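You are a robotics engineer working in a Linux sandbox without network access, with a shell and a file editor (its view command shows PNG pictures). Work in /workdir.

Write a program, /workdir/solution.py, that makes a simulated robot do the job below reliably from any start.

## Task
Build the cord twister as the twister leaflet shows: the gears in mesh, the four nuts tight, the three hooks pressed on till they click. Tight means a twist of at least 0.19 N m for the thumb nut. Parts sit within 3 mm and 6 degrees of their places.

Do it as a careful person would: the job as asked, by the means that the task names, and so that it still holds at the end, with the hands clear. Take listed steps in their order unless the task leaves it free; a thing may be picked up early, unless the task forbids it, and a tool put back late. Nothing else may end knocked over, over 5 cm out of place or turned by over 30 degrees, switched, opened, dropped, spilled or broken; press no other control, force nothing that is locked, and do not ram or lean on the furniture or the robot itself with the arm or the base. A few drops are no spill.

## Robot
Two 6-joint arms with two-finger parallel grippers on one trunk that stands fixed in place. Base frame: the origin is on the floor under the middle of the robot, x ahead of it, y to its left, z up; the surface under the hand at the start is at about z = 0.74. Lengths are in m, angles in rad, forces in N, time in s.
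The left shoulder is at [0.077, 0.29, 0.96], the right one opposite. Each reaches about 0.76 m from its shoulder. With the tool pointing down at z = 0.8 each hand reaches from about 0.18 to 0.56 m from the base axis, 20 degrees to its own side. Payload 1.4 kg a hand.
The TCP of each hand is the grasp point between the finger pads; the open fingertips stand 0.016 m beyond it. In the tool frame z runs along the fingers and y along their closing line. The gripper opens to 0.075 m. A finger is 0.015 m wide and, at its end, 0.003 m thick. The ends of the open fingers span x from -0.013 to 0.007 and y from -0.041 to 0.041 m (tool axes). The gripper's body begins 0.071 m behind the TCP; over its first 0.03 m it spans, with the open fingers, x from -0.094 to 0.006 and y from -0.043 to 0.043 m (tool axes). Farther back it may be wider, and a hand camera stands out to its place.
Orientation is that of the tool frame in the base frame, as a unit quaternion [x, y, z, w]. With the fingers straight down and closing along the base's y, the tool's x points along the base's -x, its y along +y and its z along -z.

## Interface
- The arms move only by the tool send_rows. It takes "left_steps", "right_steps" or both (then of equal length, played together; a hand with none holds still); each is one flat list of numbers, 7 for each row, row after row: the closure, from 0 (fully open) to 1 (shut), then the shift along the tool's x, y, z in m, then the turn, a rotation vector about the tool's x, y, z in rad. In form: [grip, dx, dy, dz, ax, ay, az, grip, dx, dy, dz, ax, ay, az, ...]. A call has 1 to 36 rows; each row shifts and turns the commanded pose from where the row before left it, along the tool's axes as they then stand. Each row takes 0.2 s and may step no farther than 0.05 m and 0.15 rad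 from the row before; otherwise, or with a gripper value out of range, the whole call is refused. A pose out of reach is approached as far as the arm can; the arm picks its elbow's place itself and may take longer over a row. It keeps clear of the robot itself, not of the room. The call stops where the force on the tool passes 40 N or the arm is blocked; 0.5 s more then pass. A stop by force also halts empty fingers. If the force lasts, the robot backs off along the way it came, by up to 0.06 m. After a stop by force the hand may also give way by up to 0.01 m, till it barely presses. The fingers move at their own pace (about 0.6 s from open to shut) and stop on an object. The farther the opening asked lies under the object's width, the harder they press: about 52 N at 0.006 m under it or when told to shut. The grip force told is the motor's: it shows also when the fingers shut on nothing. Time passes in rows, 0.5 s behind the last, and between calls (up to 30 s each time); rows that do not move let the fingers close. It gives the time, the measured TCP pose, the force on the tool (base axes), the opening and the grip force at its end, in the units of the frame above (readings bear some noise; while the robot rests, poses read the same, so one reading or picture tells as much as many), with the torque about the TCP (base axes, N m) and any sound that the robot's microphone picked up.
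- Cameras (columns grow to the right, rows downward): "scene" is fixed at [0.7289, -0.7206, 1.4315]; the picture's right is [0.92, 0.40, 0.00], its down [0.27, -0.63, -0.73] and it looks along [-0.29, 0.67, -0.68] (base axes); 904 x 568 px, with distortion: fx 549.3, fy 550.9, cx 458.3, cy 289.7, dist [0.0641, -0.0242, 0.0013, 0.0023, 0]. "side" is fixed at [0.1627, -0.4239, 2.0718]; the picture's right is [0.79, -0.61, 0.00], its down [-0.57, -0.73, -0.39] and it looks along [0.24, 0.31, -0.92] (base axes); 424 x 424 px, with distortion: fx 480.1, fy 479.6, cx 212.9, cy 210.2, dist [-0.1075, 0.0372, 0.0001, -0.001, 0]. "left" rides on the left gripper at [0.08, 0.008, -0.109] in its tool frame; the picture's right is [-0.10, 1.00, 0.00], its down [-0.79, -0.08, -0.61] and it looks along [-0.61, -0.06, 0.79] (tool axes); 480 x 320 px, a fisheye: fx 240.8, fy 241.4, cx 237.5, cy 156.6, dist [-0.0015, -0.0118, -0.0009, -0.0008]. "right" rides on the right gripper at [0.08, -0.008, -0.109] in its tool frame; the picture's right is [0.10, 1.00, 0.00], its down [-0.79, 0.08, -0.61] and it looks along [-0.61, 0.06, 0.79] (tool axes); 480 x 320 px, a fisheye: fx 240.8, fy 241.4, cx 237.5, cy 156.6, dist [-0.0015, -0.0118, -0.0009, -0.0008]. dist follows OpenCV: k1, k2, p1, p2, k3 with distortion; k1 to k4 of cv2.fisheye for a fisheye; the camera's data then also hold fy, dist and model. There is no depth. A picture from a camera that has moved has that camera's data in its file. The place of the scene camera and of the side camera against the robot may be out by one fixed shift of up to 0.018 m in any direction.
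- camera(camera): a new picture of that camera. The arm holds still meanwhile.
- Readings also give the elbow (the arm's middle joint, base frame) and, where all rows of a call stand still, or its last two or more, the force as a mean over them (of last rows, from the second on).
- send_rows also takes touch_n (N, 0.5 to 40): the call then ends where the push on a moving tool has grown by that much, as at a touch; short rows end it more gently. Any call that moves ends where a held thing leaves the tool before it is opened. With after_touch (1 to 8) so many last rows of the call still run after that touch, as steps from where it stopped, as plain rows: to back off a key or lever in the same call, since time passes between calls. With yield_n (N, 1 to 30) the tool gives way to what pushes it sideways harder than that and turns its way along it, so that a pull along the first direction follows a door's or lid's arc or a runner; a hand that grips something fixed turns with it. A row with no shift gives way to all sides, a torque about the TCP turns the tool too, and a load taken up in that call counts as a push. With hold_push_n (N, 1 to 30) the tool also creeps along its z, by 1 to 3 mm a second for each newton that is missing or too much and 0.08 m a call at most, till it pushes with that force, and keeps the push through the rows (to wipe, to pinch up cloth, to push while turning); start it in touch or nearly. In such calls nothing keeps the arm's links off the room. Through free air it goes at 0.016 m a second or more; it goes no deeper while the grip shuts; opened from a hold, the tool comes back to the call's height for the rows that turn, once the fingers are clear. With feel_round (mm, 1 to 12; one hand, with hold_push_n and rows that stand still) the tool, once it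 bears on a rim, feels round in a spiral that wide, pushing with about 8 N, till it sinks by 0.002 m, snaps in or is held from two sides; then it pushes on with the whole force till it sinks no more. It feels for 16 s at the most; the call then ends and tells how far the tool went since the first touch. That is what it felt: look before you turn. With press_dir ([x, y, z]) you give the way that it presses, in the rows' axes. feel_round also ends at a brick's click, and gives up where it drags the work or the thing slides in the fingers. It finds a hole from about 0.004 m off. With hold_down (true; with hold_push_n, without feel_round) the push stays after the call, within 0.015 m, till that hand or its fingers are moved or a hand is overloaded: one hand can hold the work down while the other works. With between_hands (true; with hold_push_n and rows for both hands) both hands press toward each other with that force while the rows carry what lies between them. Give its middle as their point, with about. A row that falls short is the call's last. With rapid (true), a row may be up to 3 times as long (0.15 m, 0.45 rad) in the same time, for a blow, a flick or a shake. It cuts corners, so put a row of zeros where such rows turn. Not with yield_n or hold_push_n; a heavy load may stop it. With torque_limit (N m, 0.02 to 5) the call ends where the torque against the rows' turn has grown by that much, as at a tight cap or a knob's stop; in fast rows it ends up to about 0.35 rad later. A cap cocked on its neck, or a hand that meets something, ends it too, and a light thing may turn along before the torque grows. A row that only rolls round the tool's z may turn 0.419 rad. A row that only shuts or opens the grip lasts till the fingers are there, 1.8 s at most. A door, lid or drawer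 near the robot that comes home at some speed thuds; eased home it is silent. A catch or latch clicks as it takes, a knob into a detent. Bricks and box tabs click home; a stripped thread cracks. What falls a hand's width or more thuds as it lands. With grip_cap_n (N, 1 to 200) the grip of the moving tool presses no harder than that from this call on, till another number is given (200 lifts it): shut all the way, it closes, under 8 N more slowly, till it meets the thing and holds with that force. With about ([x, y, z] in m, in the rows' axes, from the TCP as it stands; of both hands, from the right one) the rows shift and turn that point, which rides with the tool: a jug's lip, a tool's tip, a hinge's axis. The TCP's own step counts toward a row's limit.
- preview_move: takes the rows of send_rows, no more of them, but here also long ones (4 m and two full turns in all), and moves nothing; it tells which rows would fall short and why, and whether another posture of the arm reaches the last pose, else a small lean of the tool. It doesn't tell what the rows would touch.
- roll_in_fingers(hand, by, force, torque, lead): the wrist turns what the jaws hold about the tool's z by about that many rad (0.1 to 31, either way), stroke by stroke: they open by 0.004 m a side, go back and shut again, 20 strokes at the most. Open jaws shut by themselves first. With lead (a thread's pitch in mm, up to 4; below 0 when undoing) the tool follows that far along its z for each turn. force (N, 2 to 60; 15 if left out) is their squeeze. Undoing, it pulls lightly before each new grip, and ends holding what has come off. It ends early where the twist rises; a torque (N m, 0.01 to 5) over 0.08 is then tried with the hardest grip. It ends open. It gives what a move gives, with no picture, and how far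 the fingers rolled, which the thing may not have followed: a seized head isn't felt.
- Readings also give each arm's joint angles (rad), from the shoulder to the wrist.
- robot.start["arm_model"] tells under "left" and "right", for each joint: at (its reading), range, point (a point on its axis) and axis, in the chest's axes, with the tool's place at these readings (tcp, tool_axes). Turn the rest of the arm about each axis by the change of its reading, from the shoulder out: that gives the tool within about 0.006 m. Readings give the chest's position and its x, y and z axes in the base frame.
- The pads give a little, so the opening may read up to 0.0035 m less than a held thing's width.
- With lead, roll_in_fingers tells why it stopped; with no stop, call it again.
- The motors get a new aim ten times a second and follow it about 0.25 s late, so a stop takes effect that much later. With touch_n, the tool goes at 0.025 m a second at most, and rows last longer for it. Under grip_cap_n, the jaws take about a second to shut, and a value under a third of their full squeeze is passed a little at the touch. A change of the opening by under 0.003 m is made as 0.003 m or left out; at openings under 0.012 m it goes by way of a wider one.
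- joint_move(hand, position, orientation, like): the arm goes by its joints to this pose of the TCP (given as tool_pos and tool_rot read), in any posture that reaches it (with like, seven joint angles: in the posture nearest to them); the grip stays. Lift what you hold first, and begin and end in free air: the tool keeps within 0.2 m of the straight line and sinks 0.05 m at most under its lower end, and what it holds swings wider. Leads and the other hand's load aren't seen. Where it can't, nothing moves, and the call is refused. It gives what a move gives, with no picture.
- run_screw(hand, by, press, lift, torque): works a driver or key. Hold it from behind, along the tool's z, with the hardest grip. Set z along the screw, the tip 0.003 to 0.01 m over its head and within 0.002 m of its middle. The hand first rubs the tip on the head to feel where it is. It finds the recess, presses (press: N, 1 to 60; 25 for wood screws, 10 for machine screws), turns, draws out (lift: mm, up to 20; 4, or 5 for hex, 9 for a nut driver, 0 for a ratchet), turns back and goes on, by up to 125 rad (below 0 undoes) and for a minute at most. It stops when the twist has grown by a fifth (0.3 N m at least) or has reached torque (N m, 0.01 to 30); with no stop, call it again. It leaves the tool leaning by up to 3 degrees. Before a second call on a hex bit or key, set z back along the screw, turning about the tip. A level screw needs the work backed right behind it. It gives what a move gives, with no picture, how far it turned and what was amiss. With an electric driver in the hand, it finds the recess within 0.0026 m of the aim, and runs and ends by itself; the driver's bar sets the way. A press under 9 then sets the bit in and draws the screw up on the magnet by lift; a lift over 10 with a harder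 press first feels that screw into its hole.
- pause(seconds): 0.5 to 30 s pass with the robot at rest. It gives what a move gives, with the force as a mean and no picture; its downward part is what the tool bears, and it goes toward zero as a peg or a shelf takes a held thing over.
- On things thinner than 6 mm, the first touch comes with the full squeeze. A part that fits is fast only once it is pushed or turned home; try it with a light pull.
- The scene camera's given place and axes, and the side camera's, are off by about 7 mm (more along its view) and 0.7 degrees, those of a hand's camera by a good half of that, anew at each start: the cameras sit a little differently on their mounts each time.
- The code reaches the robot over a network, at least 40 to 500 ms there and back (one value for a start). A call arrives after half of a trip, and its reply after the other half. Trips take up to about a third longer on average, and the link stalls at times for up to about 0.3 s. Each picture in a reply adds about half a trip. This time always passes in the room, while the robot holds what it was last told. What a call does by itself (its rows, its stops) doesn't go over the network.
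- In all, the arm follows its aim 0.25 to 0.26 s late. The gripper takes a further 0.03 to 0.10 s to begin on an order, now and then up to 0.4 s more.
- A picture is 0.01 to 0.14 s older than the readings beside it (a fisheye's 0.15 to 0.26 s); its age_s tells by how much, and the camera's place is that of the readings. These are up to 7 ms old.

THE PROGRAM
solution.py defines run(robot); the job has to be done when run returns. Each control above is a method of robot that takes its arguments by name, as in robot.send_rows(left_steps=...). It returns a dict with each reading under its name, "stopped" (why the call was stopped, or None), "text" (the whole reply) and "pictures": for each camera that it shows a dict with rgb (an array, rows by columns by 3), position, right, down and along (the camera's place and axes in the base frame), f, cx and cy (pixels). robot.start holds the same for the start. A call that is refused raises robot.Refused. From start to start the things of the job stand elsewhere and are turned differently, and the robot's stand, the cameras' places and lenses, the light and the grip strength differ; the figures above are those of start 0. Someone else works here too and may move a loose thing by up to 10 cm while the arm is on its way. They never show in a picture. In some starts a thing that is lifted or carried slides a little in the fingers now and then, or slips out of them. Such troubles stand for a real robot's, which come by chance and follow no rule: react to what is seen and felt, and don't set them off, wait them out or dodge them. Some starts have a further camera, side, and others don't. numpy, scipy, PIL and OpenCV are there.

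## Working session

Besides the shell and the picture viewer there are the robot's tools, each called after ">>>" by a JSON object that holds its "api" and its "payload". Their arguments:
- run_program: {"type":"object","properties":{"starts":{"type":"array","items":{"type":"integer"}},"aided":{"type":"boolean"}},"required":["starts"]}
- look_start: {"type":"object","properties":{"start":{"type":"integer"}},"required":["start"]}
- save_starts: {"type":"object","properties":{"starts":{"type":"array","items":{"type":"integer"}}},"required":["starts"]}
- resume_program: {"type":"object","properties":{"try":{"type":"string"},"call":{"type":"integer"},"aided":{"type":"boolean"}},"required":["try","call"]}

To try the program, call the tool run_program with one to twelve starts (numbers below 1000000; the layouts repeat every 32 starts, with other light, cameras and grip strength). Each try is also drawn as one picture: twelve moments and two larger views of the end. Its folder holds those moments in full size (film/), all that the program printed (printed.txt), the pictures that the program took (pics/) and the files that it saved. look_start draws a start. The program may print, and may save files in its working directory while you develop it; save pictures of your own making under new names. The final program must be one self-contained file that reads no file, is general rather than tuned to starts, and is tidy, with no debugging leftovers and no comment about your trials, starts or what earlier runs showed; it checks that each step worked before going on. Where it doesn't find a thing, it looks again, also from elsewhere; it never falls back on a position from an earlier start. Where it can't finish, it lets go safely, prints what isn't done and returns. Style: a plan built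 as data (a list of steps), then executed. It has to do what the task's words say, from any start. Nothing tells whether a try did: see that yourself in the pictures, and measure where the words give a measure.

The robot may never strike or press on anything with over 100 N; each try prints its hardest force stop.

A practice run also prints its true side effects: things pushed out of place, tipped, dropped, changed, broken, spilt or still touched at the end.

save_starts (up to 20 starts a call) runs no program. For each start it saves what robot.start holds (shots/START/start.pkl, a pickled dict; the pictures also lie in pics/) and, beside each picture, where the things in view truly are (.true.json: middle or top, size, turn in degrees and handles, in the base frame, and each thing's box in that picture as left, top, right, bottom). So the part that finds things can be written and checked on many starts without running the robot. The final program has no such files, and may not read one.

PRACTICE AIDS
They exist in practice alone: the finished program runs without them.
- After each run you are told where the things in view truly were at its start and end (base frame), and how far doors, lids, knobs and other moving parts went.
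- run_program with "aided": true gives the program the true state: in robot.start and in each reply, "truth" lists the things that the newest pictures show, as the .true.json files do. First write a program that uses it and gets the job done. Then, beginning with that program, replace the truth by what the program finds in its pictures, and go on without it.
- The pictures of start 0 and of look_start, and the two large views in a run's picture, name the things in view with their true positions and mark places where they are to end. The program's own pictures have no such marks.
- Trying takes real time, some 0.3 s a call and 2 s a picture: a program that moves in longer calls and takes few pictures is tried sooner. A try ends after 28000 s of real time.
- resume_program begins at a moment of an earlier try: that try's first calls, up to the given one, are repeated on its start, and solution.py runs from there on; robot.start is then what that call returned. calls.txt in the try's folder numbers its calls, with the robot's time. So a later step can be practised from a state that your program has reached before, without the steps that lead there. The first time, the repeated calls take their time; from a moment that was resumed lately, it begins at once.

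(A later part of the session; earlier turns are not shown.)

View /workdir/v/m.png

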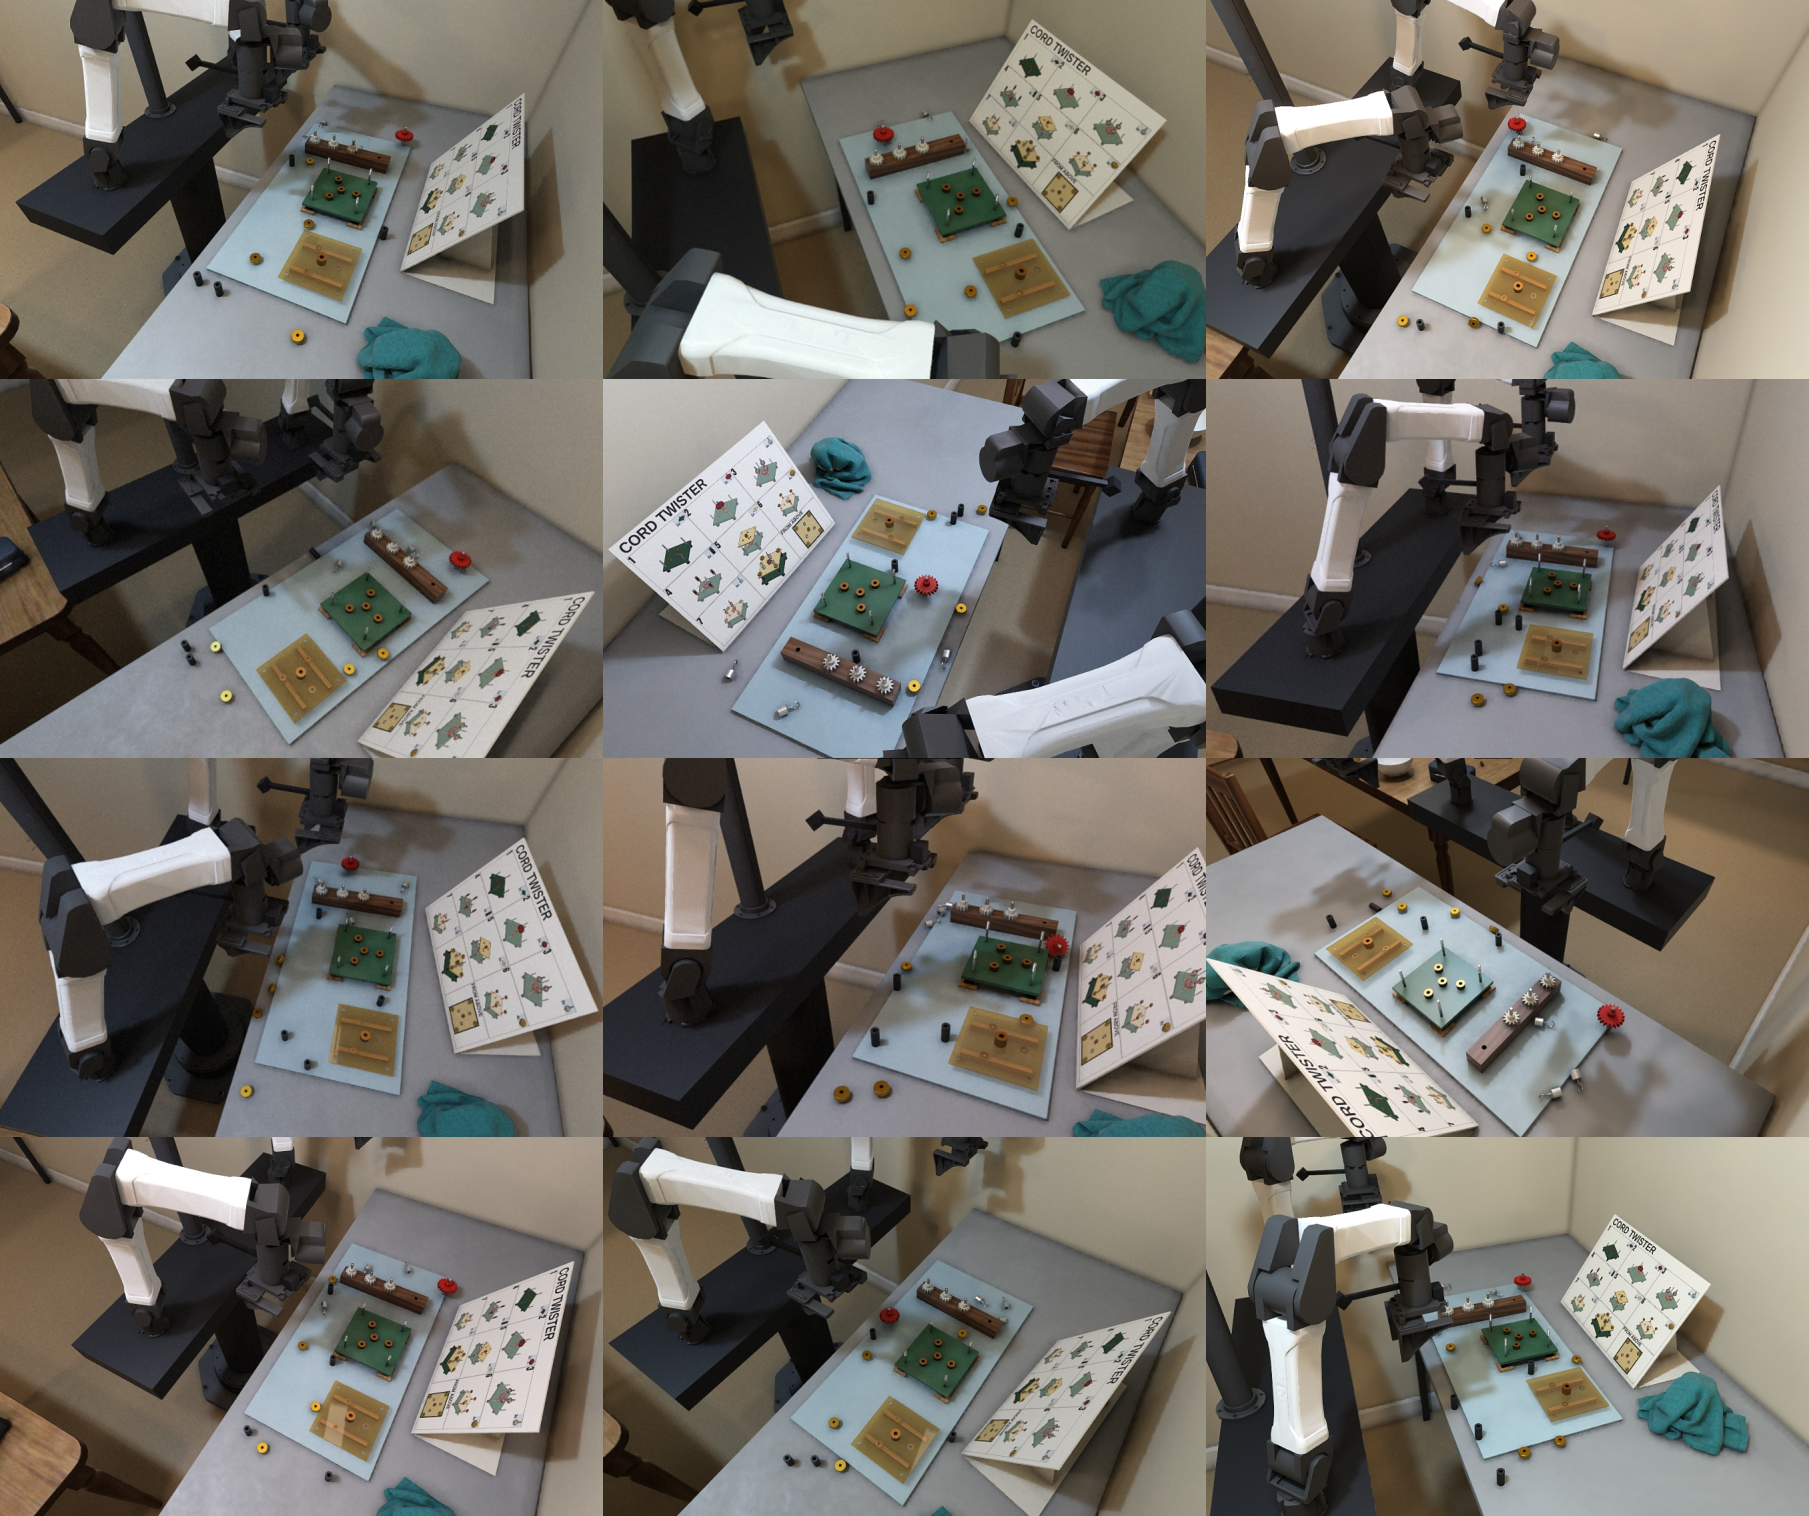

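View /workdir/v/leaf.png

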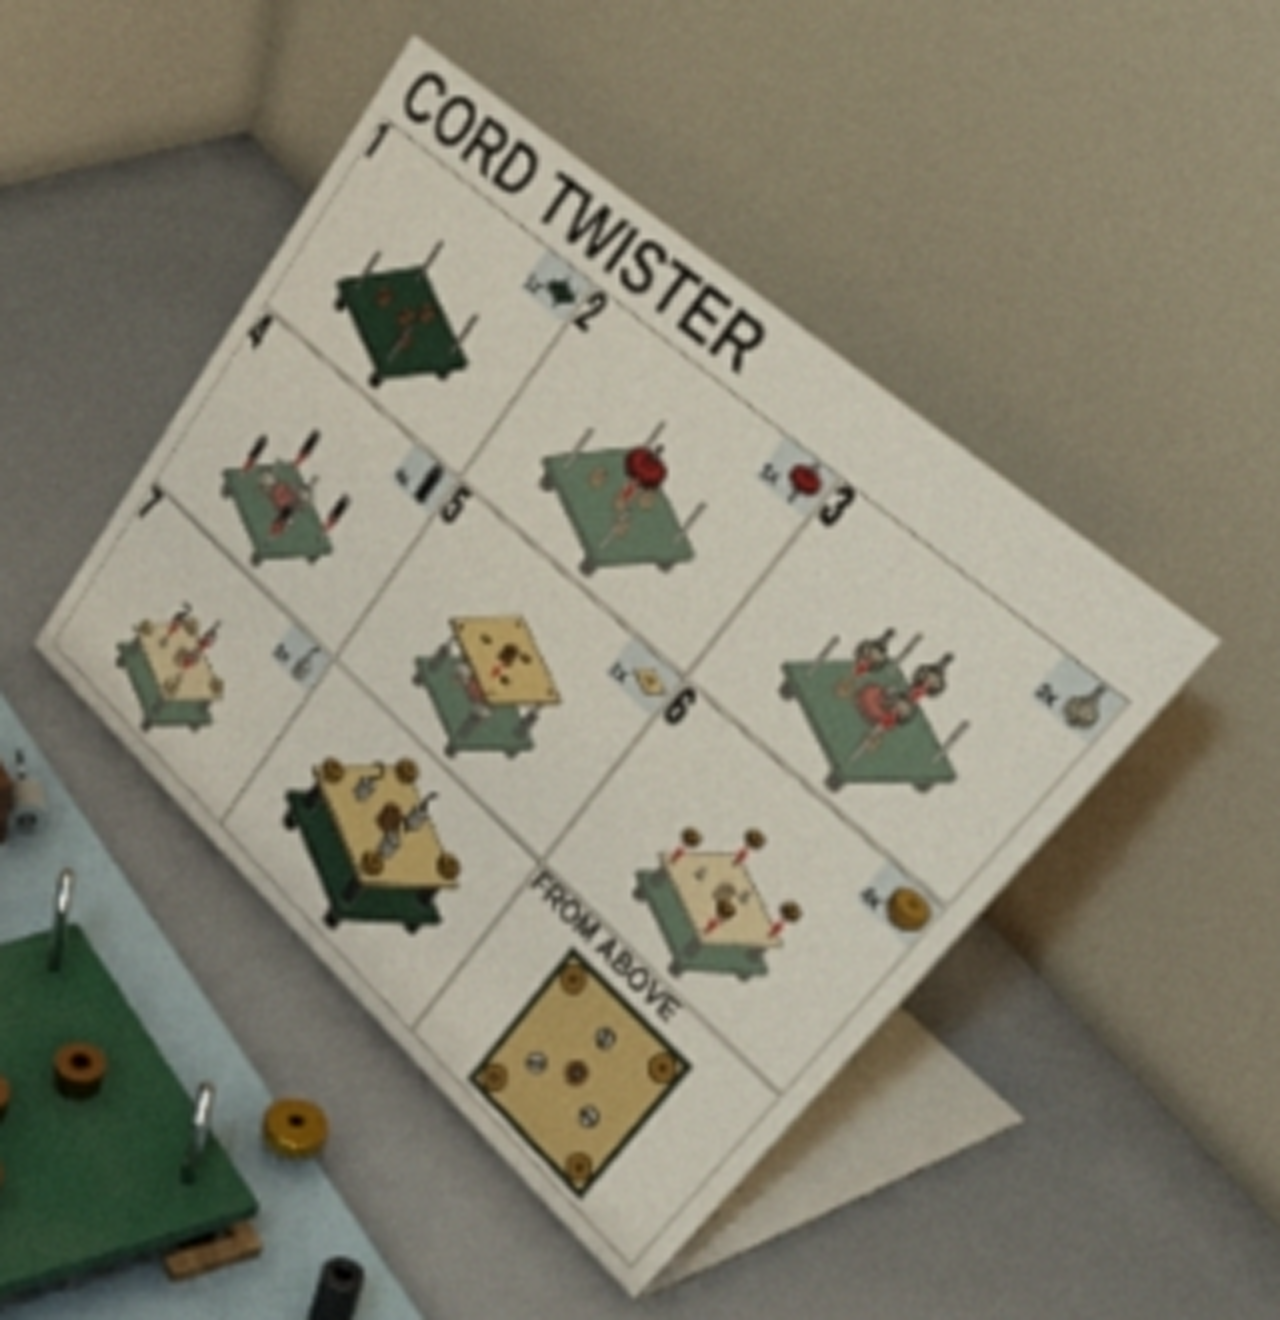

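```bash
cd /workdir; python3 -c "
import json,glob,pickle,numpy as np
for i in range(16):
    s=pickle.load(open(f'shots/{i}/start.pkl','rb'))
    T={}
    for f in glob.glob(f'shots/{i}/pics/*.true.json'):
        for t in json.load(open(f))['things']:
            T[(t['name'],tuple(t['centre']))]=t
    print(i, 'L',s['left_tool_pos'],'R',s['right_tool_pos'],s['chest position'],list(s['pictures']),s['pictures']['scene']['position'], s['pictures']['scene']['rgb'].shape,s['pictures']['left']['rgb'].shape,s['pictures']['left']['f'])
    by={}
    for (n,c),t in sorted(T.items()): by.setdefault(n,[]).append('(%.2f %.2f %.3f y%d t%d)'%(*c,t['yaw'],t['tilt']))
    for n in by: print('    ',n,' '.join(by[n]))
"
```

```text
0 L [0.3033, 0.1416, 0.9846] R [0.3114, -0.1226, 0.9845] [-0.0, -0.0001, 0.96] ['scene', 'right', 'left', 'side'] [ 0.7289 -0.7206  1.4315] (568, 904, 3) (320, 480, 3) 240.8
     drive gear (0.64 0.28 0.783 y-48 t0)
     gear cover (0.57 -0.26 0.775 y-90 t0)
     small gear (0.40 0.14 0.800 y-90 t0) (0.46 0.14 0.800 y-90 t0) (0.52 0.14 0.800 y-90 t0)
     spacer (0.34 -0.40 0.758 y29 t0) (0.36 0.05 0.766 y-117 t0) (0.40 -0.40 0.758 y-148 t0) (0.68 -0.11 0.758 y127 t0)
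     strand hook (0.35 0.20 0.756 y113 t90) (0.36 0.29 0.750 y6 t87) (0.52 0.19 0.756 y-30 t90)
     thumb nut (0.41 0.08 0.755 y-73 t0) (0.43 -0.30 0.755 y-90 t0) (0.50 -0.15 0.755 y-48 t0) (0.59 -0.42 0.747 y-23 t0)
1 L [0.242, 0.4873, 0.9849] R [0.277, -0.4363, 0.9833] [0.0, 0.0, 0.9598] ['scene', 'right', 'left', 'side'] [ 0.2371 -0.5624  1.6337] (568, 904, 3) (320, 480, 3) 240.8
     drive gear (0.49 0.32 0.783 y88 t0)
     gear cover (0.62 -0.16 0.775 y-90 t0)
     small gear (0.45 0.24 0.800 y-90 t0) (0.51 0.24 0.800 y-90 t0) (0.56 0.24 0.800 y-90 t0)
     spacer (0.40 0.15 0.766 y-174 t0) (0.42 -0.25 0.766 y1 t0) (0.55 -0.27 0.758 y-140 t0) (0.68 -0.06 0.766 y-59 t0)
     strand hook (0.51 0.41 0.750 y169 t110) (0.64 0.39 0.750 y8 t87) (0.69 0.24 0.756 y-20 t90)
     thumb nut (0.39 -0.15 0.755 y90 t0) (0.42 -0.02 0.755 y-80 t0) (0.52 -0.15 0.755 y26 t0) (0.71 0.03 0.755 y118 t0)
2 L [0.3424, 0.3118, 0.9845] R [0.273, -0.0146, 0.9849] [-0.0001, -0.0, 0.96] ['scene', 'right', 'left', 'side'] [ 0.7495 -0.534   1.9033] (568, 904, 3) (320, 480, 3) 240.8
     drive gear (0.36 0.41 0.783 y-159 t0)
     gear cover (0.57 -0.06 0.775 y-90 t0)
     small gear (0.40 0.34 0.800 y-90 t0) (0.46 0.34 0.800 y-90 t0) (0.52 0.34 0.800 y-90 t0)
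     spacer (0.36 0.09 0.766 y86 t0) (0.40 -0.23 0.758 y-2 t0) (0.44 0.28 0.766 y-49 t0) (0.57 -0.16 0.766 y-61 t0)
     strand hook (0.39 0.13 0.756 y-145 t90) (0.41 0.39 0.756 y-8 t90) (0.59 0.50 0.748 y90 t90)
     thumb nut (0.36 -0.23 0.747 y-170 t0) (0.43 0.07 0.755 y86 t0) (0.51 -0.17 0.751 y61 t56) (0.56 0.04 0.755 y170 t0)
3 L [0.3327, 0.2141, 0.9846] R [0.2675, -0.0588, 1.0161] [-0.0001, 0.0, 0.9601] ['scene', 'right', 'left', 'side'] [ 0.8724 -0.2783  1.5907] (568, 904, 3) (320, 480, 3) 240.8
     drive gear (0.64 0.40 0.783 y-104 t0)
     gear cover (0.62 -0.11 0.775 y-90 t0)
     small gear (0.45 0.29 0.800 y-90 t0) (0.51 0.29 0.800 y-90 t0) (0.56 0.29 0.800 y-90 t0)
     spacer (0.37 0.14 0.748 y89 t90) (0.39 -0.04 0.766 y-81 t0) (0.40 -0.27 0.758 y-54 t0) (0.43 -0.28 0.758 y-43 t0)
     strand hook (0.40 0.32 0.756 y47 t90) (0.44 0.15 0.756 y-154 t90) (0.54 0.35 0.756 y-112 t90)
     thumb nut (0.44 -0.22 0.748 y-152 t12) (0.55 -0.26 0.747 y-162 t0) (0.68 -0.01 0.755 y-162 t0) (0.69 0.07 0.755 y-175 t0)
4 L [0.2417, 0.4825, 0.9839] R [0.2675, -0.0547, 0.9846] [-0.0001, 0.0001, 0.96] ['scene', 'right', 'left', 'side'] [0.2767 0.5735 1.65  ] (568, 904, 3) (320, 480, 3) 240.8
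     drive gear (0.46 0.04 0.783 y97 t0)
     gear cover (0.62 -0.11 0.775 y-90 t0)
     small gear (0.45 0.29 0.800 y-90 t0) (0.51 0.29 0.800 y-90 t0) (0.56 0.29 0.800 y-90 t0)
     spacer (0.47 -0.24 0.758 y-179 t0) (0.48 -0.20 0.766 y-116 t0) (0.53 0.25 0.766 y-105 t0) (0.56 0.00 0.766 y-31 t0)
     strand hook (0.36 0.17 0.749 y6 t90) (0.61 0.39 0.756 y137 t90) (0.76 0.37 0.749 y-171 t90)
     thumb nut (0.37 0.04 0.747 y-50 t0) (0.40 0.26 0.755 y162 t0) (0.42 -0.27 0.747 y90 t0) (0.54 -0.19 0.755 y6 t0)
5 L [0.3061, 0.2498, 1.0085] R [0.2701, -0.0448, 0.9845] [0.0, 0.0001, 0.96] ['scene', 'right', 'left', 'side'] [ 0.5714 -0.938   1.5065] (568, 904, 3) (320, 480, 3) 240.8
     drive gear (0.54 0.40 0.783 y103 t0)
     gear cover (0.47 -0.11 0.775 y-90 t0)
     small gear (0.29 0.29 0.800 y-90 t0) (0.35 0.29 0.800 y-90 t0) (0.41 0.29 0.800 y-90 t0)
     spacer (0.31 -0.14 0.766 y159 t0) (0.31 -0.18 0.766 y34 t0) (0.32 -0.03 0.766 y-96 t0) (0.37 -0.03 0.766 y15 t0)
     strand hook (0.26 0.22 0.756 y117 t90) (0.27 0.40 0.756 y25 t90) (0.28 0.35 0.756 y-38 t90)
     thumb nut (0.23 0.13 0.751 y63 t54) (0.32 0.02 0.755 y-70 t0) (0.34 -0.27 0.747 y42 t0) (0.40 -0.22 0.747 y-178 t0)
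6 L [0.3457, 0.2769, 0.9847] R [0.2717, -0.023, 0.985] [0.0, 0.0001, 0.9598] ['scene', 'right', 'left', 'side'] [ 0.4936 -0.4178  1.613 ] (568, 904, 3) (320, 480, 3) 240.8
     drive gear (0.46 0.41 0.783 y96 t0)
     gear cover (0.57 -0.11 0.775 y-90 t0)
     small gear (0.40 0.29 0.800 y-90 t0) (0.46 0.29 0.800 y-90 t0) (0.52 0.29 0.800 y-90 t0)
     spacer (0.39 -0.14 0.766 y175 t0) (0.40 0.23 0.766 y156 t0) (0.46 -0.19 0.766 y-100 t0) (0.60 -0.01 0.766 y100 t0)
     strand hook (0.37 0.36 0.756 y59 t90) (0.49 0.23 0.756 y31 t90) (0.63 0.38 0.756 y166 t90)
     thumb nut (0.31 -0.09 0.747 y-117 t180) (0.33 -0.02 0.751 y-107 t57) (0.33 0.07 0.751 y-65 t51) (0.34 -0.27 0.747 y165 t0)
7 L [0.2757, 0.1875, 1.0219] R [0.2674, -0.0589, 0.9848] [0.0001, -0.0002, 0.9602] ['scene', 'right', 'left', 'side'] [ 0.5624 -0.654   1.3456] (568, 904, 3) (320, 480, 3) 240.8
     drive gear (0.58 0.22 0.770 y176 t54)
     gear cover (0.52 -0.11 0.775 y-90 t0)
     small gear (0.34 0.29 0.800 y-90 t0) (0.41 0.29 0.800 y-90 t0) (0.47 0.29 0.800 y-90 t0)
     spacer (0.29 -0.02 0.766 y-21 t0) (0.31 -0.17 0.766 y28 t0) (0.43 -0.12 0.766 y-74 t0) (0.59 0.17 0.766 y3 t0)
     strand hook (0.28 0.25 0.750 y128 t88) (0.28 0.34 0.756 y-91 t90) (0.29 0.31 0.756 y166 t90)
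     thumb nut (0.29 0.05 0.755 y135 t0) (0.31 -0.28 0.747 y-61 t0) (0.36 -0.25 0.747 y-33 t0) (0.56 -0.02 0.755 y2 t0)
8 L [0.3554, 0.2569, 0.9846] R [0.2972, -0.3992, 0.9836] [-0.0, -0.0001, 0.96] ['scene', 'right', 'left', 'side'] [0.8455 0.5734 1.5108] (568, 904, 3) (320, 480, 3) 240.8
     drive gear (0.38 0.44 0.783 y-73 t0)
     gear cover (0.57 -0.11 0.775 y-90 t0)
     small gear (0.40 0.29 0.800 y-90 t0) (0.46 0.29 0.800 y-90 t0) (0.52 0.29 0.800 y-90 t0)
     spacer (0.35 0.11 0.766 y176 t0) (0.43 -0.07 0.766 y82 t0) (0.47 -0.23 0.748 y3 t90) (0.58 -0.26 0.758 y156 t0)
     strand hook (0.46 0.34 0.756 y27 t90) (0.52 0.46 0.750 y160 t109) (0.57 0.43 0.756 y-122 t90)
     thumb nut (0.33 0.07 0.750 y-140 t44) (0.35 -0.05 0.755 y149 t0) (0.41 -0.25 0.747 y-100 t0) (0.43 -0.17 0.755 y25 t0)
9 L [0.2638, 0.4541, 0.9879] R [0.2908, -0.1645, 0.9847] [0.0001, -0.0, 0.96] ['scene', 'right', 'left', 'side'] [ 0.6169 -0.5458  1.626 ] (568, 904, 3) (320, 480, 3) 240.8
     drive gear (0.66 0.22 0.783 y-180 t0)
     gear cover (0.57 -0.26 0.775 y-90 t0)
     small gear (0.40 0.14 0.800 y-90 t0) (0.46 0.14 0.800 y-90 t0) (0.52 0.14 0.800 y-90 t0)
     spacer (0.36 0.07 0.766 y110 t0) (0.37 -0.39 0.758 y51 t0) (0.47 -0.14 0.766 y103 t0) (0.58 -0.40 0.758 y-35 t0)
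     strand hook (0.38 0.01 0.756 y-152 t90) (0.42 0.19 0.756 y178 t90) (0.53 0.27 0.756 y33 t90)
     thumb nut (0.35 0.11 0.755 y-101 t0) (0.38 -0.13 0.755 y73 t0) (0.42 -0.41 0.747 y-14 t0) (0.49 -0.27 0.755 y60 t0)
10 L [0.264, 0.4612, 0.9846] R [0.3107, -0.123, 0.9849] [0.0001, 0.0002, 0.9599] ['scene', 'right', 'left', 'side'] [ 0.7616 -0.4327  1.6123] (568, 904, 3) (320, 480, 3) 240.8
     drive gear (0.36 0.05 0.783 y148 t0)
     gear cover (0.57 -0.21 0.775 y-90 t0)
     small gear (0.40 0.19 0.800 y-90 t0) (0.46 0.19 0.800 y-90 t0) (0.52 0.19 0.800 y-90 t0)
     spacer (0.35 -0.02 0.766 y148 t0) (0.41 -0.38 0.758 y97 t0) (0.46 -0.35 0.758 y106 t0) (0.68 -0.13 0.758 y-152 t0)
     strand hook (0.54 0.26 0.756 y-100 t90) (0.59 0.30 0.756 y41 t90) (0.60 0.23 0.756 y133 t90)
     thumb nut (0.38 -0.07 0.755 y136 t0) (0.43 -0.26 0.755 y105 t0) (0.51 -0.32 0.747 y155 t0) (0.55 0.13 0.755 y112 t0)
11 L [0.2343, 0.4909, 1.0185] R [0.2625, -0.0791, 0.9845] [0.0, 0.0, 0.96] ['scene', 'right', 'left', 'side'] [ 0.1775 -0.896   1.5745] (568, 904, 3) (320, 480, 3) 240.8
     drive gear (0.71 0.38 0.783 y-69 t0)
     gear cover (0.62 -0.11 0.775 y-90 t0)
     small gear (0.45 0.29 0.800 y-90 t0) (0.51 0.29 0.800 y-90 t0) (0.56 0.29 0.800 y-90 t0)
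     spacer (0.37 -0.04 0.758 y122 t0) (0.39 -0.15 0.766 y-149 t0) (0.40 -0.27 0.758 y117 t0) (0.58 0.01 0.766 y16 t0)
     strand hook (0.39 0.25 0.756 y121 t90) (0.49 0.50 0.748 y-106 t90) (0.62 0.39 0.756 y-153 t90)
     thumb nut (0.42 0.17 0.755 y177 t0) (0.47 -0.23 0.747 y-136 t0) (0.55 -0.22 0.747 y-5 t0) (0.71 0.01 0.755 y-47 t0)
12 L [0.3075, 0.1308, 0.9848] R [0.2876, -0.1691, 0.9847] [-0.0, 0.0001, 0.9599] ['scene', 'right', 'left', 'side'] [ 0.7396 -0.528   1.5491] (568, 904, 3) (320, 480, 3) 240.8
     drive gear (0.58 0.14 0.783 y85 t0)
     gear cover (0.52 -0.21 0.775 y-90 t0)
     small gear (0.34 0.19 0.800 y-90 t0) (0.41 0.19 0.800 y-90 t0) (0.47 0.19 0.800 y-90 t0)
     spacer (0.38 -0.20 0.766 y-8 t0) (0.43 -0.36 0.758 y164 t0) (0.52 -0.10 0.766 y-14 t0) (0.56 -0.11 0.766 y114 t0)
     strand hook (0.35 0.26 0.756 y-83 t90) (0.36 0.32 0.756 y39 t90) (0.47 0.24 0.756 y48 t90)
     thumb nut (0.28 -0.28 0.751 y150 t56) (0.38 0.14 0.755 y-24 t0) (0.54 -0.37 0.747 y-135 t0) (0.63 -0.19 0.752 y-52 t90)
13 L [0.3262, 0.3229, 0.9846] R [0.298, -0.4001, 0.9816] [0.0, -0.0002, 0.96] ['scene', 'right', 'left', 'side'] [ 0.6953 -0.5837  1.5244] (568, 904, 3) (320, 480, 3) 240.8
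     drive gear (0.59 0.42 0.783 y25 t0)
     gear cover (0.57 -0.11 0.775 y-90 t0)
     small gear (0.40 0.29 0.800 y-90 t0) (0.46 0.29 0.800 y-90 t0) (0.52 0.29 0.800 y-90 t0)
     spacer (0.37 -0.15 0.766 y77 t0) (0.45 -0.00 0.766 y-73 t0) (0.52 0.00 0.766 y-41 t0) (0.55 -0.27 0.758 y95 t0)
     strand hook (0.35 0.39 0.756 y-35 t90) (0.38 0.45 0.750 y-18 t88) (0.58 0.37 0.756 y-97 t90)
     thumb nut (0.34 0.14 0.755 y18 t0) (0.36 0.08 0.755 y90 t0) (0.37 -0.20 0.755 y-74 t0) (0.66 -0.09 0.755 y-2 t0)
14 L [0.3223, 0.2294, 0.9845] R [0.2847, -0.4244, 0.982] [-0.0, -0.0001, 0.9602] ['scene', 'right', 'left', 'side'] [0.8139 0.3649 1.6253] (568, 904, 3) (320, 480, 3) 240.8
     drive gear (0.44 0.33 0.783 y36 t0)
     gear cover (0.57 -0.16 0.775 y-90 t0)
     small gear (0.40 0.24 0.800 y-90 t0) (0.46 0.24 0.800 y-90 t0) (0.52 0.24 0.800 y-90 t0)
     spacer (0.32 0.17 0.758 y4 t0) (0.40 -0.01 0.766 y-80 t0) (0.44 -0.27 0.758 y32 t0) (0.48 -0.33 0.758 y159 t0)
     strand hook (0.33 0.25 0.756 y29 t90) (0.54 0.31 0.756 y92 t90) (0.69 0.29 0.749 y-153 t90)
     thumb nut (0.33 -0.16 0.751 y-94 t62) (0.36 0.12 0.755 y-85 t0) (0.47 -0.12 0.755 y7 t0) (0.48 -0.19 0.755 y56 t0)
15 L [0.333, 0.2142, 0.9845] R [0.2651, -0.0678, 1.0225] [0.0, -0.0001, 0.9602] ['scene', 'right', 'left', 'side'] [ 0.3247 -0.4861  1.6155] (568, 904, 3) (320, 480, 3) 240.8
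     drive gear (0.50 0.37 0.783 y21 t0)
     gear cover (0.62 -0.11 0.775 y-90 t0)
     small gear (0.45 0.29 0.800 y-90 t0) (0.51 0.29 0.800 y-90 t0) (0.56 0.29 0.800 y-90 t0)
     spacer (0.40 -0.14 0.766 y7 t0) (0.41 0.21 0.766 y-28 t0) (0.46 -0.09 0.766 y-43 t0) (0.46 0.03 0.766 y-74 t0)
     strand hook (0.55 0.46 0.748 y102 t90) (0.71 0.29 0.756 y-102 t90) (0.72 0.17 0.750 y135 t88)
     thumb nut (0.38 -0.23 0.747 y171 t0) (0.39 -0.06 0.755 y162 t0) (0.51 -0.28 0.747 y164 t0) (0.61 0.00 0.755 y-10 t0)
```

```bash
cd /workdir; python3 -c "
import cv2,numpy as np
im=cv2.imread('shots/4/pics/000_scene.png')[150:568,160:600]
cv2.imwrite('v/a.png',cv2.resize(im,None,fx=3.2,fy=3.2,interpolation=cv2.INTER_CUBIC))
"
```

```text
(no output)
```

View /workdir/v/a.png

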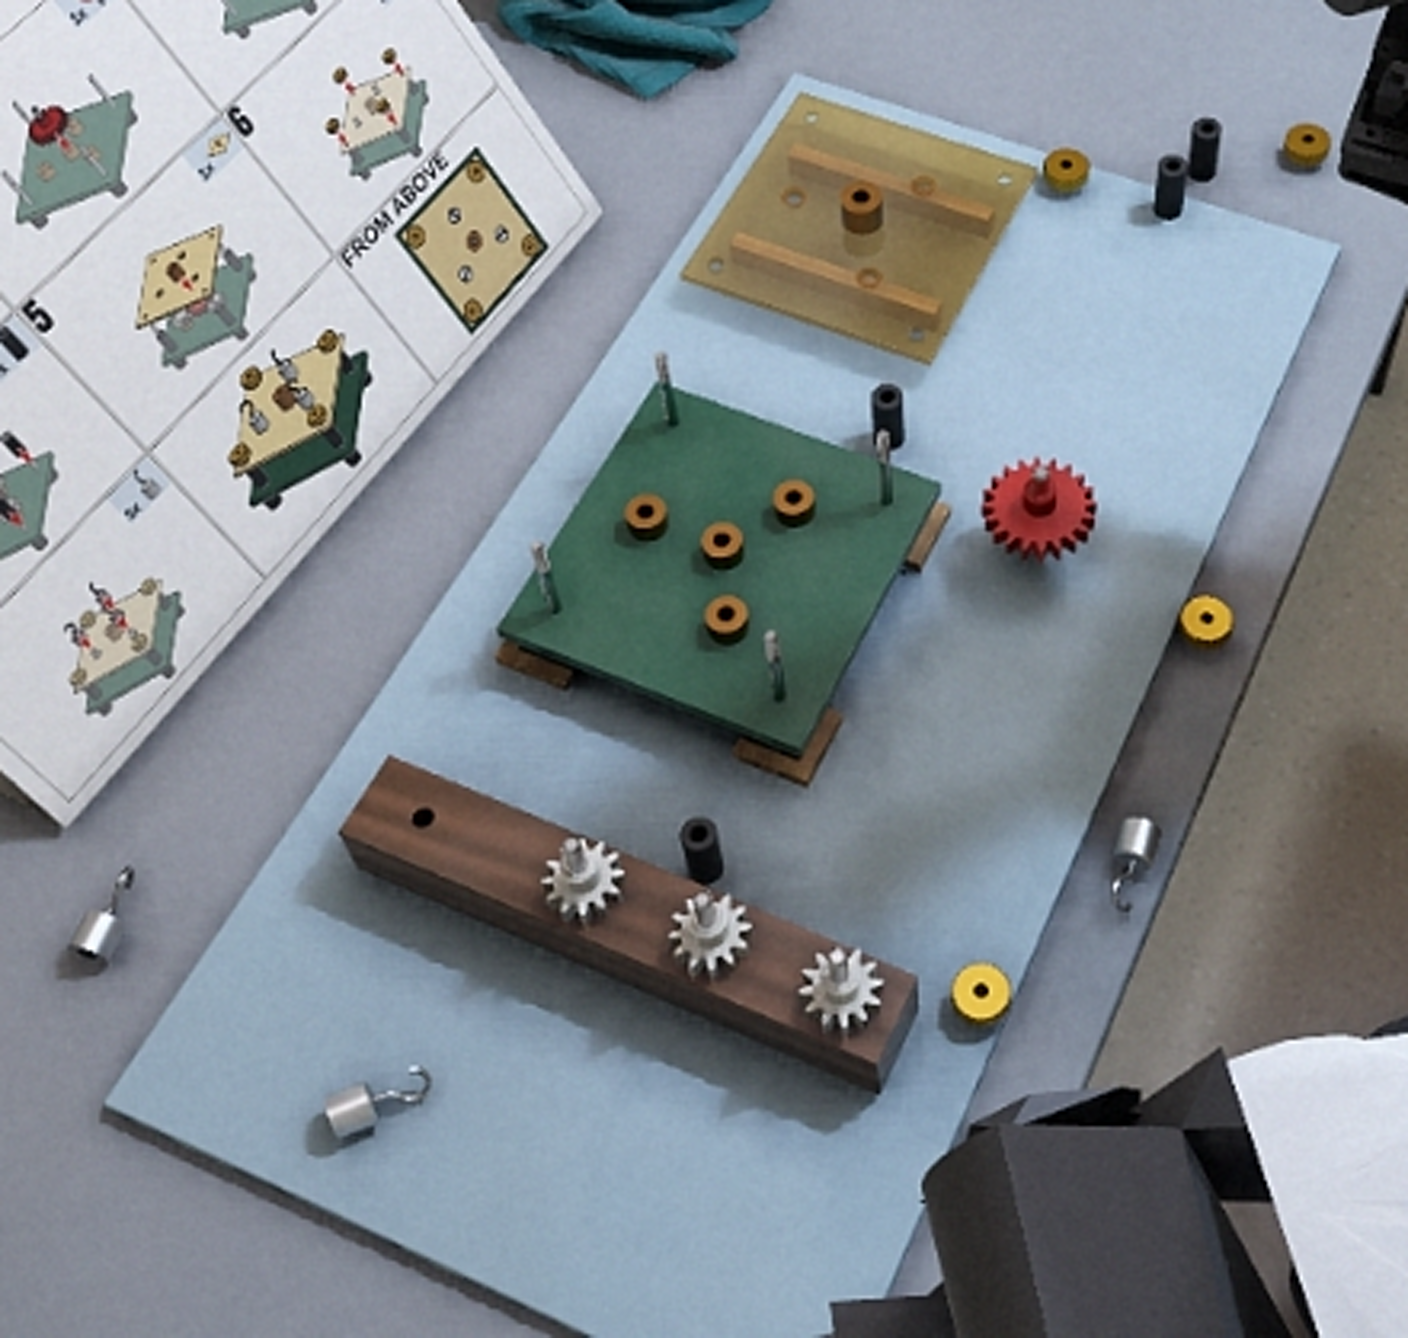

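>>> {"api": "save_starts", "payload": {"starts": [16,17,18,19,20,21,22,23,24,25,26,27,28,29,30,31]}}

```text
shots/16: start.pkl, pics/000_scene.true.json, pics/000_right.true.json, pics/000_left.true.json, pics/000_side.true.json
shots/17: start.pkl, pics/000_scene.true.json, pics/000_right.true.json, pics/000_left.true.json, pics/000_side.true.json
shots/18: start.pkl, pics/000_scene.true.json, pics/000_right.true.json, pics/000_left.true.json, pics/000_side.true.json
shots/19: start.pkl, pics/000_scene.true.json, pics/000_right.true.json, pics/000_left.true.json, pics/000_side.true.json
shots/20: start.pkl, pics/000_scene.true.json, pics/000_right.true.json, pics/000_left.true.json, pics/000_side.true.json
shots/21: start.pkl, pics/000_scene.true.json, pics/000_right.true.json, pics/000_left.true.json, pics/000_side.true.json
shots/22: start.pkl, pics/000_scene.true.json, pics/000_right.true.json, pics/000_left.true.json, pics/000_side.true.json
shots/23: start.pkl, pics/000_scene.true.json, pics/000_right.true.json, pics/000_left.true.json, pics/000_side.true.json
shots/24: start.pkl, pics/000_scene.true.json, pics/000_right.true.json, pics/000_left.true.json, pics/000_side.true.json
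shots/25: start.pkl, pics/000_scene.true.json, pics/000_right.true.json, pics/000_left.true.json, pics/000_side.true.json
shots/26: start.pkl, pics/000_scene.true.json, pics/000_right.true.json, pics/000_left.true.json, pics/000_side.true.json
shots/27: start.pkl, pics/000_scene.true.json, pics/000_right.true.json, pics/000_left.true.json, pics/000_side.true.json
shots/28: start.pkl, pics/000_scene.true.json, pics/000_right.true.json, pics/000_left.true.json, pics/000_side.true.json
shots/29: start.pkl, pics/000_scene.true.json, pics/000_right.true.json, pics/000_left.true.json, pics/000_side.true.json
shots/30: start.pkl, pics/000_scene.true.json, pics/000_right.true.json, pics/000_left.true.json, pics/000_side.true.json
shots/31: start.pkl, pics/000_scene.true.json, pics/000_right.true.json, pics/000_left.true.json, pics/000_side.true.json
```

```bash
cd /workdir; cat > truthlib.py <<'E'
import json,glob,pickle,numpy as np
def load(i):
    s=pickle.load(open(f'/workdir/shots/{i}/start.pkl','rb'))
    T={}
    for f in glob.glob(f'/workdir/shots/{i}/pics/*.true.json'):
        for t in json.load(open(f))['things']:
            T[(t['name'],tuple(t['centre']))]=t
    return s,[T[k] for k in sorted(T)]
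E
python3 -c "
from truthlib import *
for i in range(32):
    s,T=load(i)
    c=[t for t in T if t['name']=='gear cover'][0]['centre']
    odd=[(t['name'],t['centre'],t['tilt']) for t in T if (t['tilt']>5 and t['name']!='strand hook') or (t['name']=='strand hook' and abs(t['tilt']-90)>8)]
    far=max(min(np.hypot(t['centre'][0]-.06,t['centre'][1]-y) for y in(.3,-.3)) for t in T)
    print(i,len(T),'side' in s['pictures'],c,'far %.2f'%far,odd)
"
```

```text
0 16 True [0.572, -0.257, 0.775] far 0.65 []
1 16 True [0.622, -0.157, 0.775] far 0.70 [('strand hook', [0.507, 0.408, 0.75], 110)]
2 16 True [0.572, -0.057, 0.775] far 0.57 [('thumb nut', [0.511, -0.168, 0.751], 56)]
3 16 True [0.622, -0.107, 0.775] far 0.68 [('spacer', [0.366, 0.138, 0.748], 90), ('thumb nut', [0.44, -0.218, 0.748], 12)]
4 16 True [0.622, -0.107, 0.775] far 0.71 []
5 16 True [0.472, -0.107, 0.775] far 0.49 [('thumb nut', [0.229, 0.132, 0.751], 54)]
6 16 True [0.572, -0.107, 0.775] far 0.61 [('thumb nut', [0.308, -0.092, 0.747], 180), ('thumb nut', [0.328, -0.023, 0.751], 57), ('thumb nut', [0.328, 0.065, 0.751], 51)]
7 16 True [0.522, -0.107, 0.775] far 0.57 [('drive gear', [0.581, 0.222, 0.77], 54)]
8 16 True [0.572, -0.107, 0.775] far 0.55 [('spacer', [0.47, -0.228, 0.748], 90), ('strand hook', [0.517, 0.458, 0.75], 109), ('thumb nut', [0.326, 0.069, 0.75], 44)]
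9 16 True [0.572, -0.257, 0.775] far 0.60 []
10 16 True [0.572, -0.207, 0.775] far 0.64 []
11 16 True [0.622, -0.107, 0.775] far 0.71 []
12 16 True [0.522, -0.207, 0.775] far 0.58 [('thumb nut', [0.278, -0.279, 0.751], 56), ('thumb nut', [0.628, -0.188, 0.752], 90)]
13 16 True [0.572, -0.107, 0.775] far 0.64 []
14 16 True [0.572, -0.157, 0.775] far 0.63 [('thumb nut', [0.328, -0.159, 0.751], 62)]
15 16 True [0.622, -0.107, 0.775] far 0.68 []
16 16 True [0.522, -0.057, 0.775] far 0.60 [('thumb nut', [0.352, -0.168, 0.748], 12)]
17 16 True [0.572, -0.207, 0.775] far 0.65 []
18 16 True [0.522, -0.207, 0.775] far 0.61 [('drive gear', [0.575, 0.241, 0.771], 54), ('thumb nut', [0.462, -0.317, 0.751], 53)]
19 16 True [0.622, -0.107, 0.775] far 0.67 [('spacer', [0.361, -0.019, 0.748], 90), ('strand hook', [0.367, 0.429, 0.761], 0)]
20 16 True [0.572, -0.157, 0.775] far 0.56 [('strand hook', [0.319, 0.097, 0.75], 108), ('strand hook', [0.461, 0.403, 0.749], 114)]
21 16 True [0.622, -0.107, 0.775] far 0.68 [('spacer', [0.367, -0.103, 0.748], 90), ('spacer', [0.367, 0.154, 0.748], 90), ('thumb nut', [0.373, 0.107, 0.752], 90)]
22 16 True [0.522, -0.207, 0.775] far 0.56 []
23 16 True [0.522, -0.107, 0.775] far 0.58 [('drive gear', [0.636, 0.264, 0.768], 106)]
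24 16 True [0.622, -0.157, 0.775] far 0.69 [('thumb nut', [0.373, -0.076, 0.752], 90), ('thumb nut', [0.613, -0.268, 0.75], 45)]
25 16 True [0.572, -0.157, 0.775] far 0.67 [('strand hook', [0.315, 0.196, 0.749], 114), ('thumb nut', [0.327, -0.083, 0.748], 13)]
26 16 True [0.672, -0.107, 0.775] far 0.64 []
27 16 True [0.622, -0.207, 0.775] far 0.72 [('spacer', [0.736, -0.047, 0.748], 90), ('strand hook', [0.714, 0.063, 0.759], 54), ('thumb nut', [0.376, -0.048, 0.748], 12)]
28 16 True [0.622, -0.107, 0.775] far 0.69 []
29 16 True [0.522, -0.157, 0.775] far 0.60 [('drive gear', [0.494, 0.389, 0.767], 43), ('spacer', [0.483, -0.283, 0.748], 90)]
30 16 True [0.672, -0.157, 0.775] far 0.75 [('thumb nut', [0.423, 0.04, 0.752], 90)]
31 16 True [0.572, -0.157, 0.775] far 0.66 [('spacer', [0.316, -0.064, 0.748], 90)]
```

```bash
cd /workdir; cat > kin0.py <<'E'
import numpy as np
from scipy.spatial.transform import Rotation as Rot
from scipy.optimize import least_squares
from truthlib import *
class Arm:
    def __init__(s,m,chest):
        k=[0,1,3,4,5,6]
        s.at=np.array(m['at'])[k]; s.rng=np.array(m['range'])[k]; s.pt=np.array(m['point'])[k]+chest; s.ax=np.array(m['axis'])[k]
        s.ax/=np.linalg.norm(s.ax,axis=1)[:,None]
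        s.tcp=np.array(m['tcp'])+chest; s.R=Rot.from_matrix(np.array(m['tool_axes']).T).as_matrix()
    def fk(s,q):
        R=np.eye(3);t=np.zeros(3)
        for i in range(6):
            r=Rot.from_rotvec(s.ax[i]*(q[i]-s.at[i])).as_matrix()
            t=t+R@(s.pt[i]-r@s.pt[i]);R=R@r
        return R@s.tcp+t,R@s.R
    def ik(s,p,R,q0=None):
        def f(q):
            a,b=s.fk(q); return np.r_[a-p,0.2*Rot.from_matrix(b@R.T).as_rotvec()]
        r=least_squares(f,s.at if q0 is None else q0,bounds=(s.rng[:,0]+.02,s.rng[:,1]-.02))
        return r.x,np.linalg.norm(r.fun)
def tool(yaw,tilt):
    return (Rot.from_euler('z',yaw)*Rot.from_euler('y',np.pi-tilt)).as_matrix()
if __name__=='__main__':
    s,T=load(0)
    A=Arm(s['arm_model']['left'],np.array(s['chest position']))
    s1,_=load(1); q=np.array(s1['left_joint angles'])[[0,1,3,4,5,6]]; print(A.fk(q)[0],s1['left_tool_pos'])
    np.set_printoptions(precision=3,suppress=True)
    print(A.fk(np.zeros(6)))
    for z in (0.755,0.83):
      for d in (.2,.3,.4,.45,.5,.55,.6,.65,.7,.75):
        row=[]
        for yaw in (0,30,60,90,115):
            ok=[]
            for tilt in range(-60,91,10):
                q,e=A.ik(np.array([.06+d,.3,z]),tool(np.radians(yaw),np.radians(tilt)),np.array([0,1,1.5,.5,1.57,0]))
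                if e<1e-3: ok.append(tilt)
            row.append('%d:%s'%(yaw,(min(ok),max(ok)) if ok else None))
        print(z,d,row)
E
time python3 kin0.py
```

```text
[0.24228018 0.48726543 0.98494106] [0.242, 0.4873, 0.9849]
(array([0.064, 0.134, 1.543]), array([[ 1.,  0.,  0.],
       [ 0.,  0., -1.],
       [-0.,  1.,  0.]]))
0.755 0.2 ['0:(-60, 30)', '30:(-60, 30)', '60:(-60, 60)', '90:(-60, 40)', '115:(-60, 10)']
0.755 0.3 ['0:(-40, 50)', '30:(-40, 60)', '60:(-50, 80)', '90:(-60, 50)', '115:(-60, 10)']
0.755 0.4 ['0:(-20, 60)', '30:(-20, 70)', '60:(-30, 80)', '90:(-60, 50)', '115:(-60, 10)']
0.755 0.45 ['0:(-10, 70)', '30:(-10, 70)', '60:(-20, 80)', '90:(-60, 50)', '115:(-60, 10)']
0.755 0.5 ['0:(10, 70)', '30:(10, 80)', '60:(0, 90)', '90:(-40, 50)', '115:(-60, 10)']
0.755 0.55 ['0:(20, 80)', '30:(20, 80)', '60:(20, 90)', '90:None', '115:(-60, 0)']
0.755 0.6 ['0:(30, 90)', '30:(30, 90)', '60:(50, 90)', '90:None', '115:None']
0.755 0.65 ['0:(40, 90)', '30:(50, 90)', '60:(80, 90)', '90:None', '115:None']
0.755 0.7 ['0:(60, 90)', '30:(70, 90)', '60:None', '90:None', '115:None']
0.755 0.75 ['0:(80, 90)', '30:None', '60:None', '90:None', '115:None']
0.83 0.2 ['0:(-50, 40)', '30:(-50, 50)', '60:(-60, 60)', '90:(-60, 40)', '115:(-60, 10)']
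0.83 0.3 ['0:(-30, 60)', '30:(-30, 70)', '60:(-50, 80)', '90:(-60, 50)', '115:(-60, 10)']
0.83 0.4 ['0:(-10, 70)', '30:(-10, 80)', '60:(-30, 80)', '90:(-60, 50)', '115:(-60, 10)']
0.83 0.45 ['0:(0, 80)', '30:(0, 80)', '60:(-10, 90)', '90:(-50, 50)', '115:(-60, 10)']
0.83 0.5 ['0:(10, 80)', '30:(10, 80)', '60:(0, 90)', '90:(-30, 40)', '115:(-60, 10)']
0.83 0.55 ['0:(20, 90)', '30:(20, 90)', '60:(30, 90)', '90:None', '115:(-60, -10)']
0.83 0.6 ['0:(30, 90)', '30:(40, 90)', '60:(50, 90)', '90:None', '115:(-60, -50)']
0.83 0.65 ['0:(40, 90)', '30:(50, 90)', '60:(80, 90)', '90:None', '115:None']
0.83 0.7 ['0:(60, 90)', '30:(70, 90)', '60:None', '90:None', '115:None']
0.83 0.75 ['0:(80, 90)', '30:None', '60:None', '90:None', '115:None']
real	0m19.071s
user	0m19.105s
sys	0m0.060s
```

```bash
cd /workdir; cat > solution.py <<'E'
import numpy as np, pickle, time, sys, os
from scipy.spatial.transform import Rotation as Rot
np.set_printoptions(precision=4,suppress=True,linewidth=200)
LOG=[]
def tool(yaw,tilt):
    return (Rot.from_euler('z',yaw,degrees=True)*Rot.from_euler('y',180-tilt,degrees=True)).as_matrix()
def run(robot):
    s=robot.start
    cmd={h:(np.array(s[h+'_tool_pos']),Rot.from_quat(s[h+'_tool_rot']).as_matrix()) for h in('left','right')}
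    grip={'left':0,'right':0}
    def go(h,p,R,g=None,tag='',**kw):
        if g is not None: grip[h]=g
        p0,R0=cmd[h]; p=np.array(p,float)
        rv=Rot.from_matrix(R0.T@R).as_rotvec()
        n=max(1,int(np.ceil(max(np.linalg.norm(p-p0)/.035,np.linalg.norm(rv)/.13))))
        rows=[];Rc=R0
        for i in range(n):
            rows+=[grip[h],*(Rc.T@(p-p0)/n),*(rv/n)]
            Rc=Rc@Rot.from_rotvec(rv/n).as_matrix()
        t=time.time()
        r=robot.send_rows(**{h+'_steps':[float(x) for x in rows]},**kw)
        cmd[h]=(p,R)
        pm=np.array(r[h+'_tool_pos']);Rm=Rot.from_quat(r[h+'_tool_rot']).as_matrix()
        print(tag,h,n,'t',r['time'],'real %.2f'%(time.time()-t),'err',(pm-p)*1000,np.degrees(Rot.from_matrix(Rm@R.T).as_rotvec()),r[h+'_contact_force'],r[h+'_ft_torque'],r['stopped'],r[h+'_grip_width'],list(r['pictures']))
        LOG.append(('go',h,p,R,{k:v for k,v in r.items() if k!='pictures'}))
        return r
    def pic(c):
        t=time.time()
        r=robot.camera(camera=c)
        print('pic',c,len([l for l in LOG if l[0]=='pic']),r.get('time'),'real %.2f'%(time.time()-t))
        LOG.append(('pic',c,r)); return r
    r=go('left',*cmd['left'],tag='zero'); print(r['text']); print(r.keys())
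    for i in range(2): go('left',*cmd['left'],tag='zero')
    print(robot.preview_move(left_steps=[0,-0.6,0,0,0,0,0])['text'])
    go('right',[.27,-.3,1.0],tool(0,0))
    # start 5: base about (0.47,0.09)
    go('left',[.42,.09,.92],tool(0,0)); r=pic('left'); print(r['text']); print(r.keys())
    for i in range(2): go('left',*cmd['left'],tag='zero')
    go('left',[.46,.09,.87],tool(0,0)); pic('left');pic('scene')
    go('left',[.47,.09,.88],tool(-20,25)); pic('left')
    go('left',[.47,.09,.88],tool(-60,25)); pic('left')
    go('left',[.47,.09,.88],tool(20,25)); pic('left')
    go('left',[.47,.09,.88],tool(-20,45)); pic('left');pic('scene')
    go('left',[.47,.09,.88],tool(-20,45),g=1);go('left',*cmd['left'],tag='zero'); pic('left')
    go('left',[.47,.09,.88],tool(-20,45),g=.7);go('left',*cmd['left'],tag='zero'); pic('left')
    go('left',[.47,.09,.88],tool(-20,45),g=.4);go('left',*cmd['left'],tag='zero'); pic('left')
    go('left',[.45,.29,.88],tool(0,10),g=0); pic('left')
    go('left',[.46,.29,.85],tool(0,10),g=0); pic('left')
    go('left',[.40,.29,.86],tool(60,20),g=0); pic('left')
    go('left',[.56,.40,.87],tool(10,30),g=0); pic('left')
    go('left',[.59,.41,.845],tool(10,30),g=0); pic('left')
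    go('left',[.30,.37,.87],tool(0,0),g=0); pic('left')
    go('left',[.30,.39,.79],tool(0,0),g=0); pic('left')
    go('left',[.30,.39,.79],tool(80,10),g=0); pic('left')
    go('left',[.30,.39,.9],tool(0,0),g=0)
    go('right',[.45,-.11,.88],tool(0,0)); pic('right')
    go('right',[.49,-.11,.83],tool(20,15)); pic('right');pic('scene')
    go('right',[.36,-.2,.88],tool(0,0)); pic('right')
    go('right',[.40,-.24,.80],tool(0,10)); pic('right');pic('scene')
    go('right',[.40,-.24,.90],tool(0,10))
    pickle.dump(LOG,open('log.pkl','wb'))
    print(os.getcwd(),sys.version,os.cpu_count())
E
```

```text
(no output)
```

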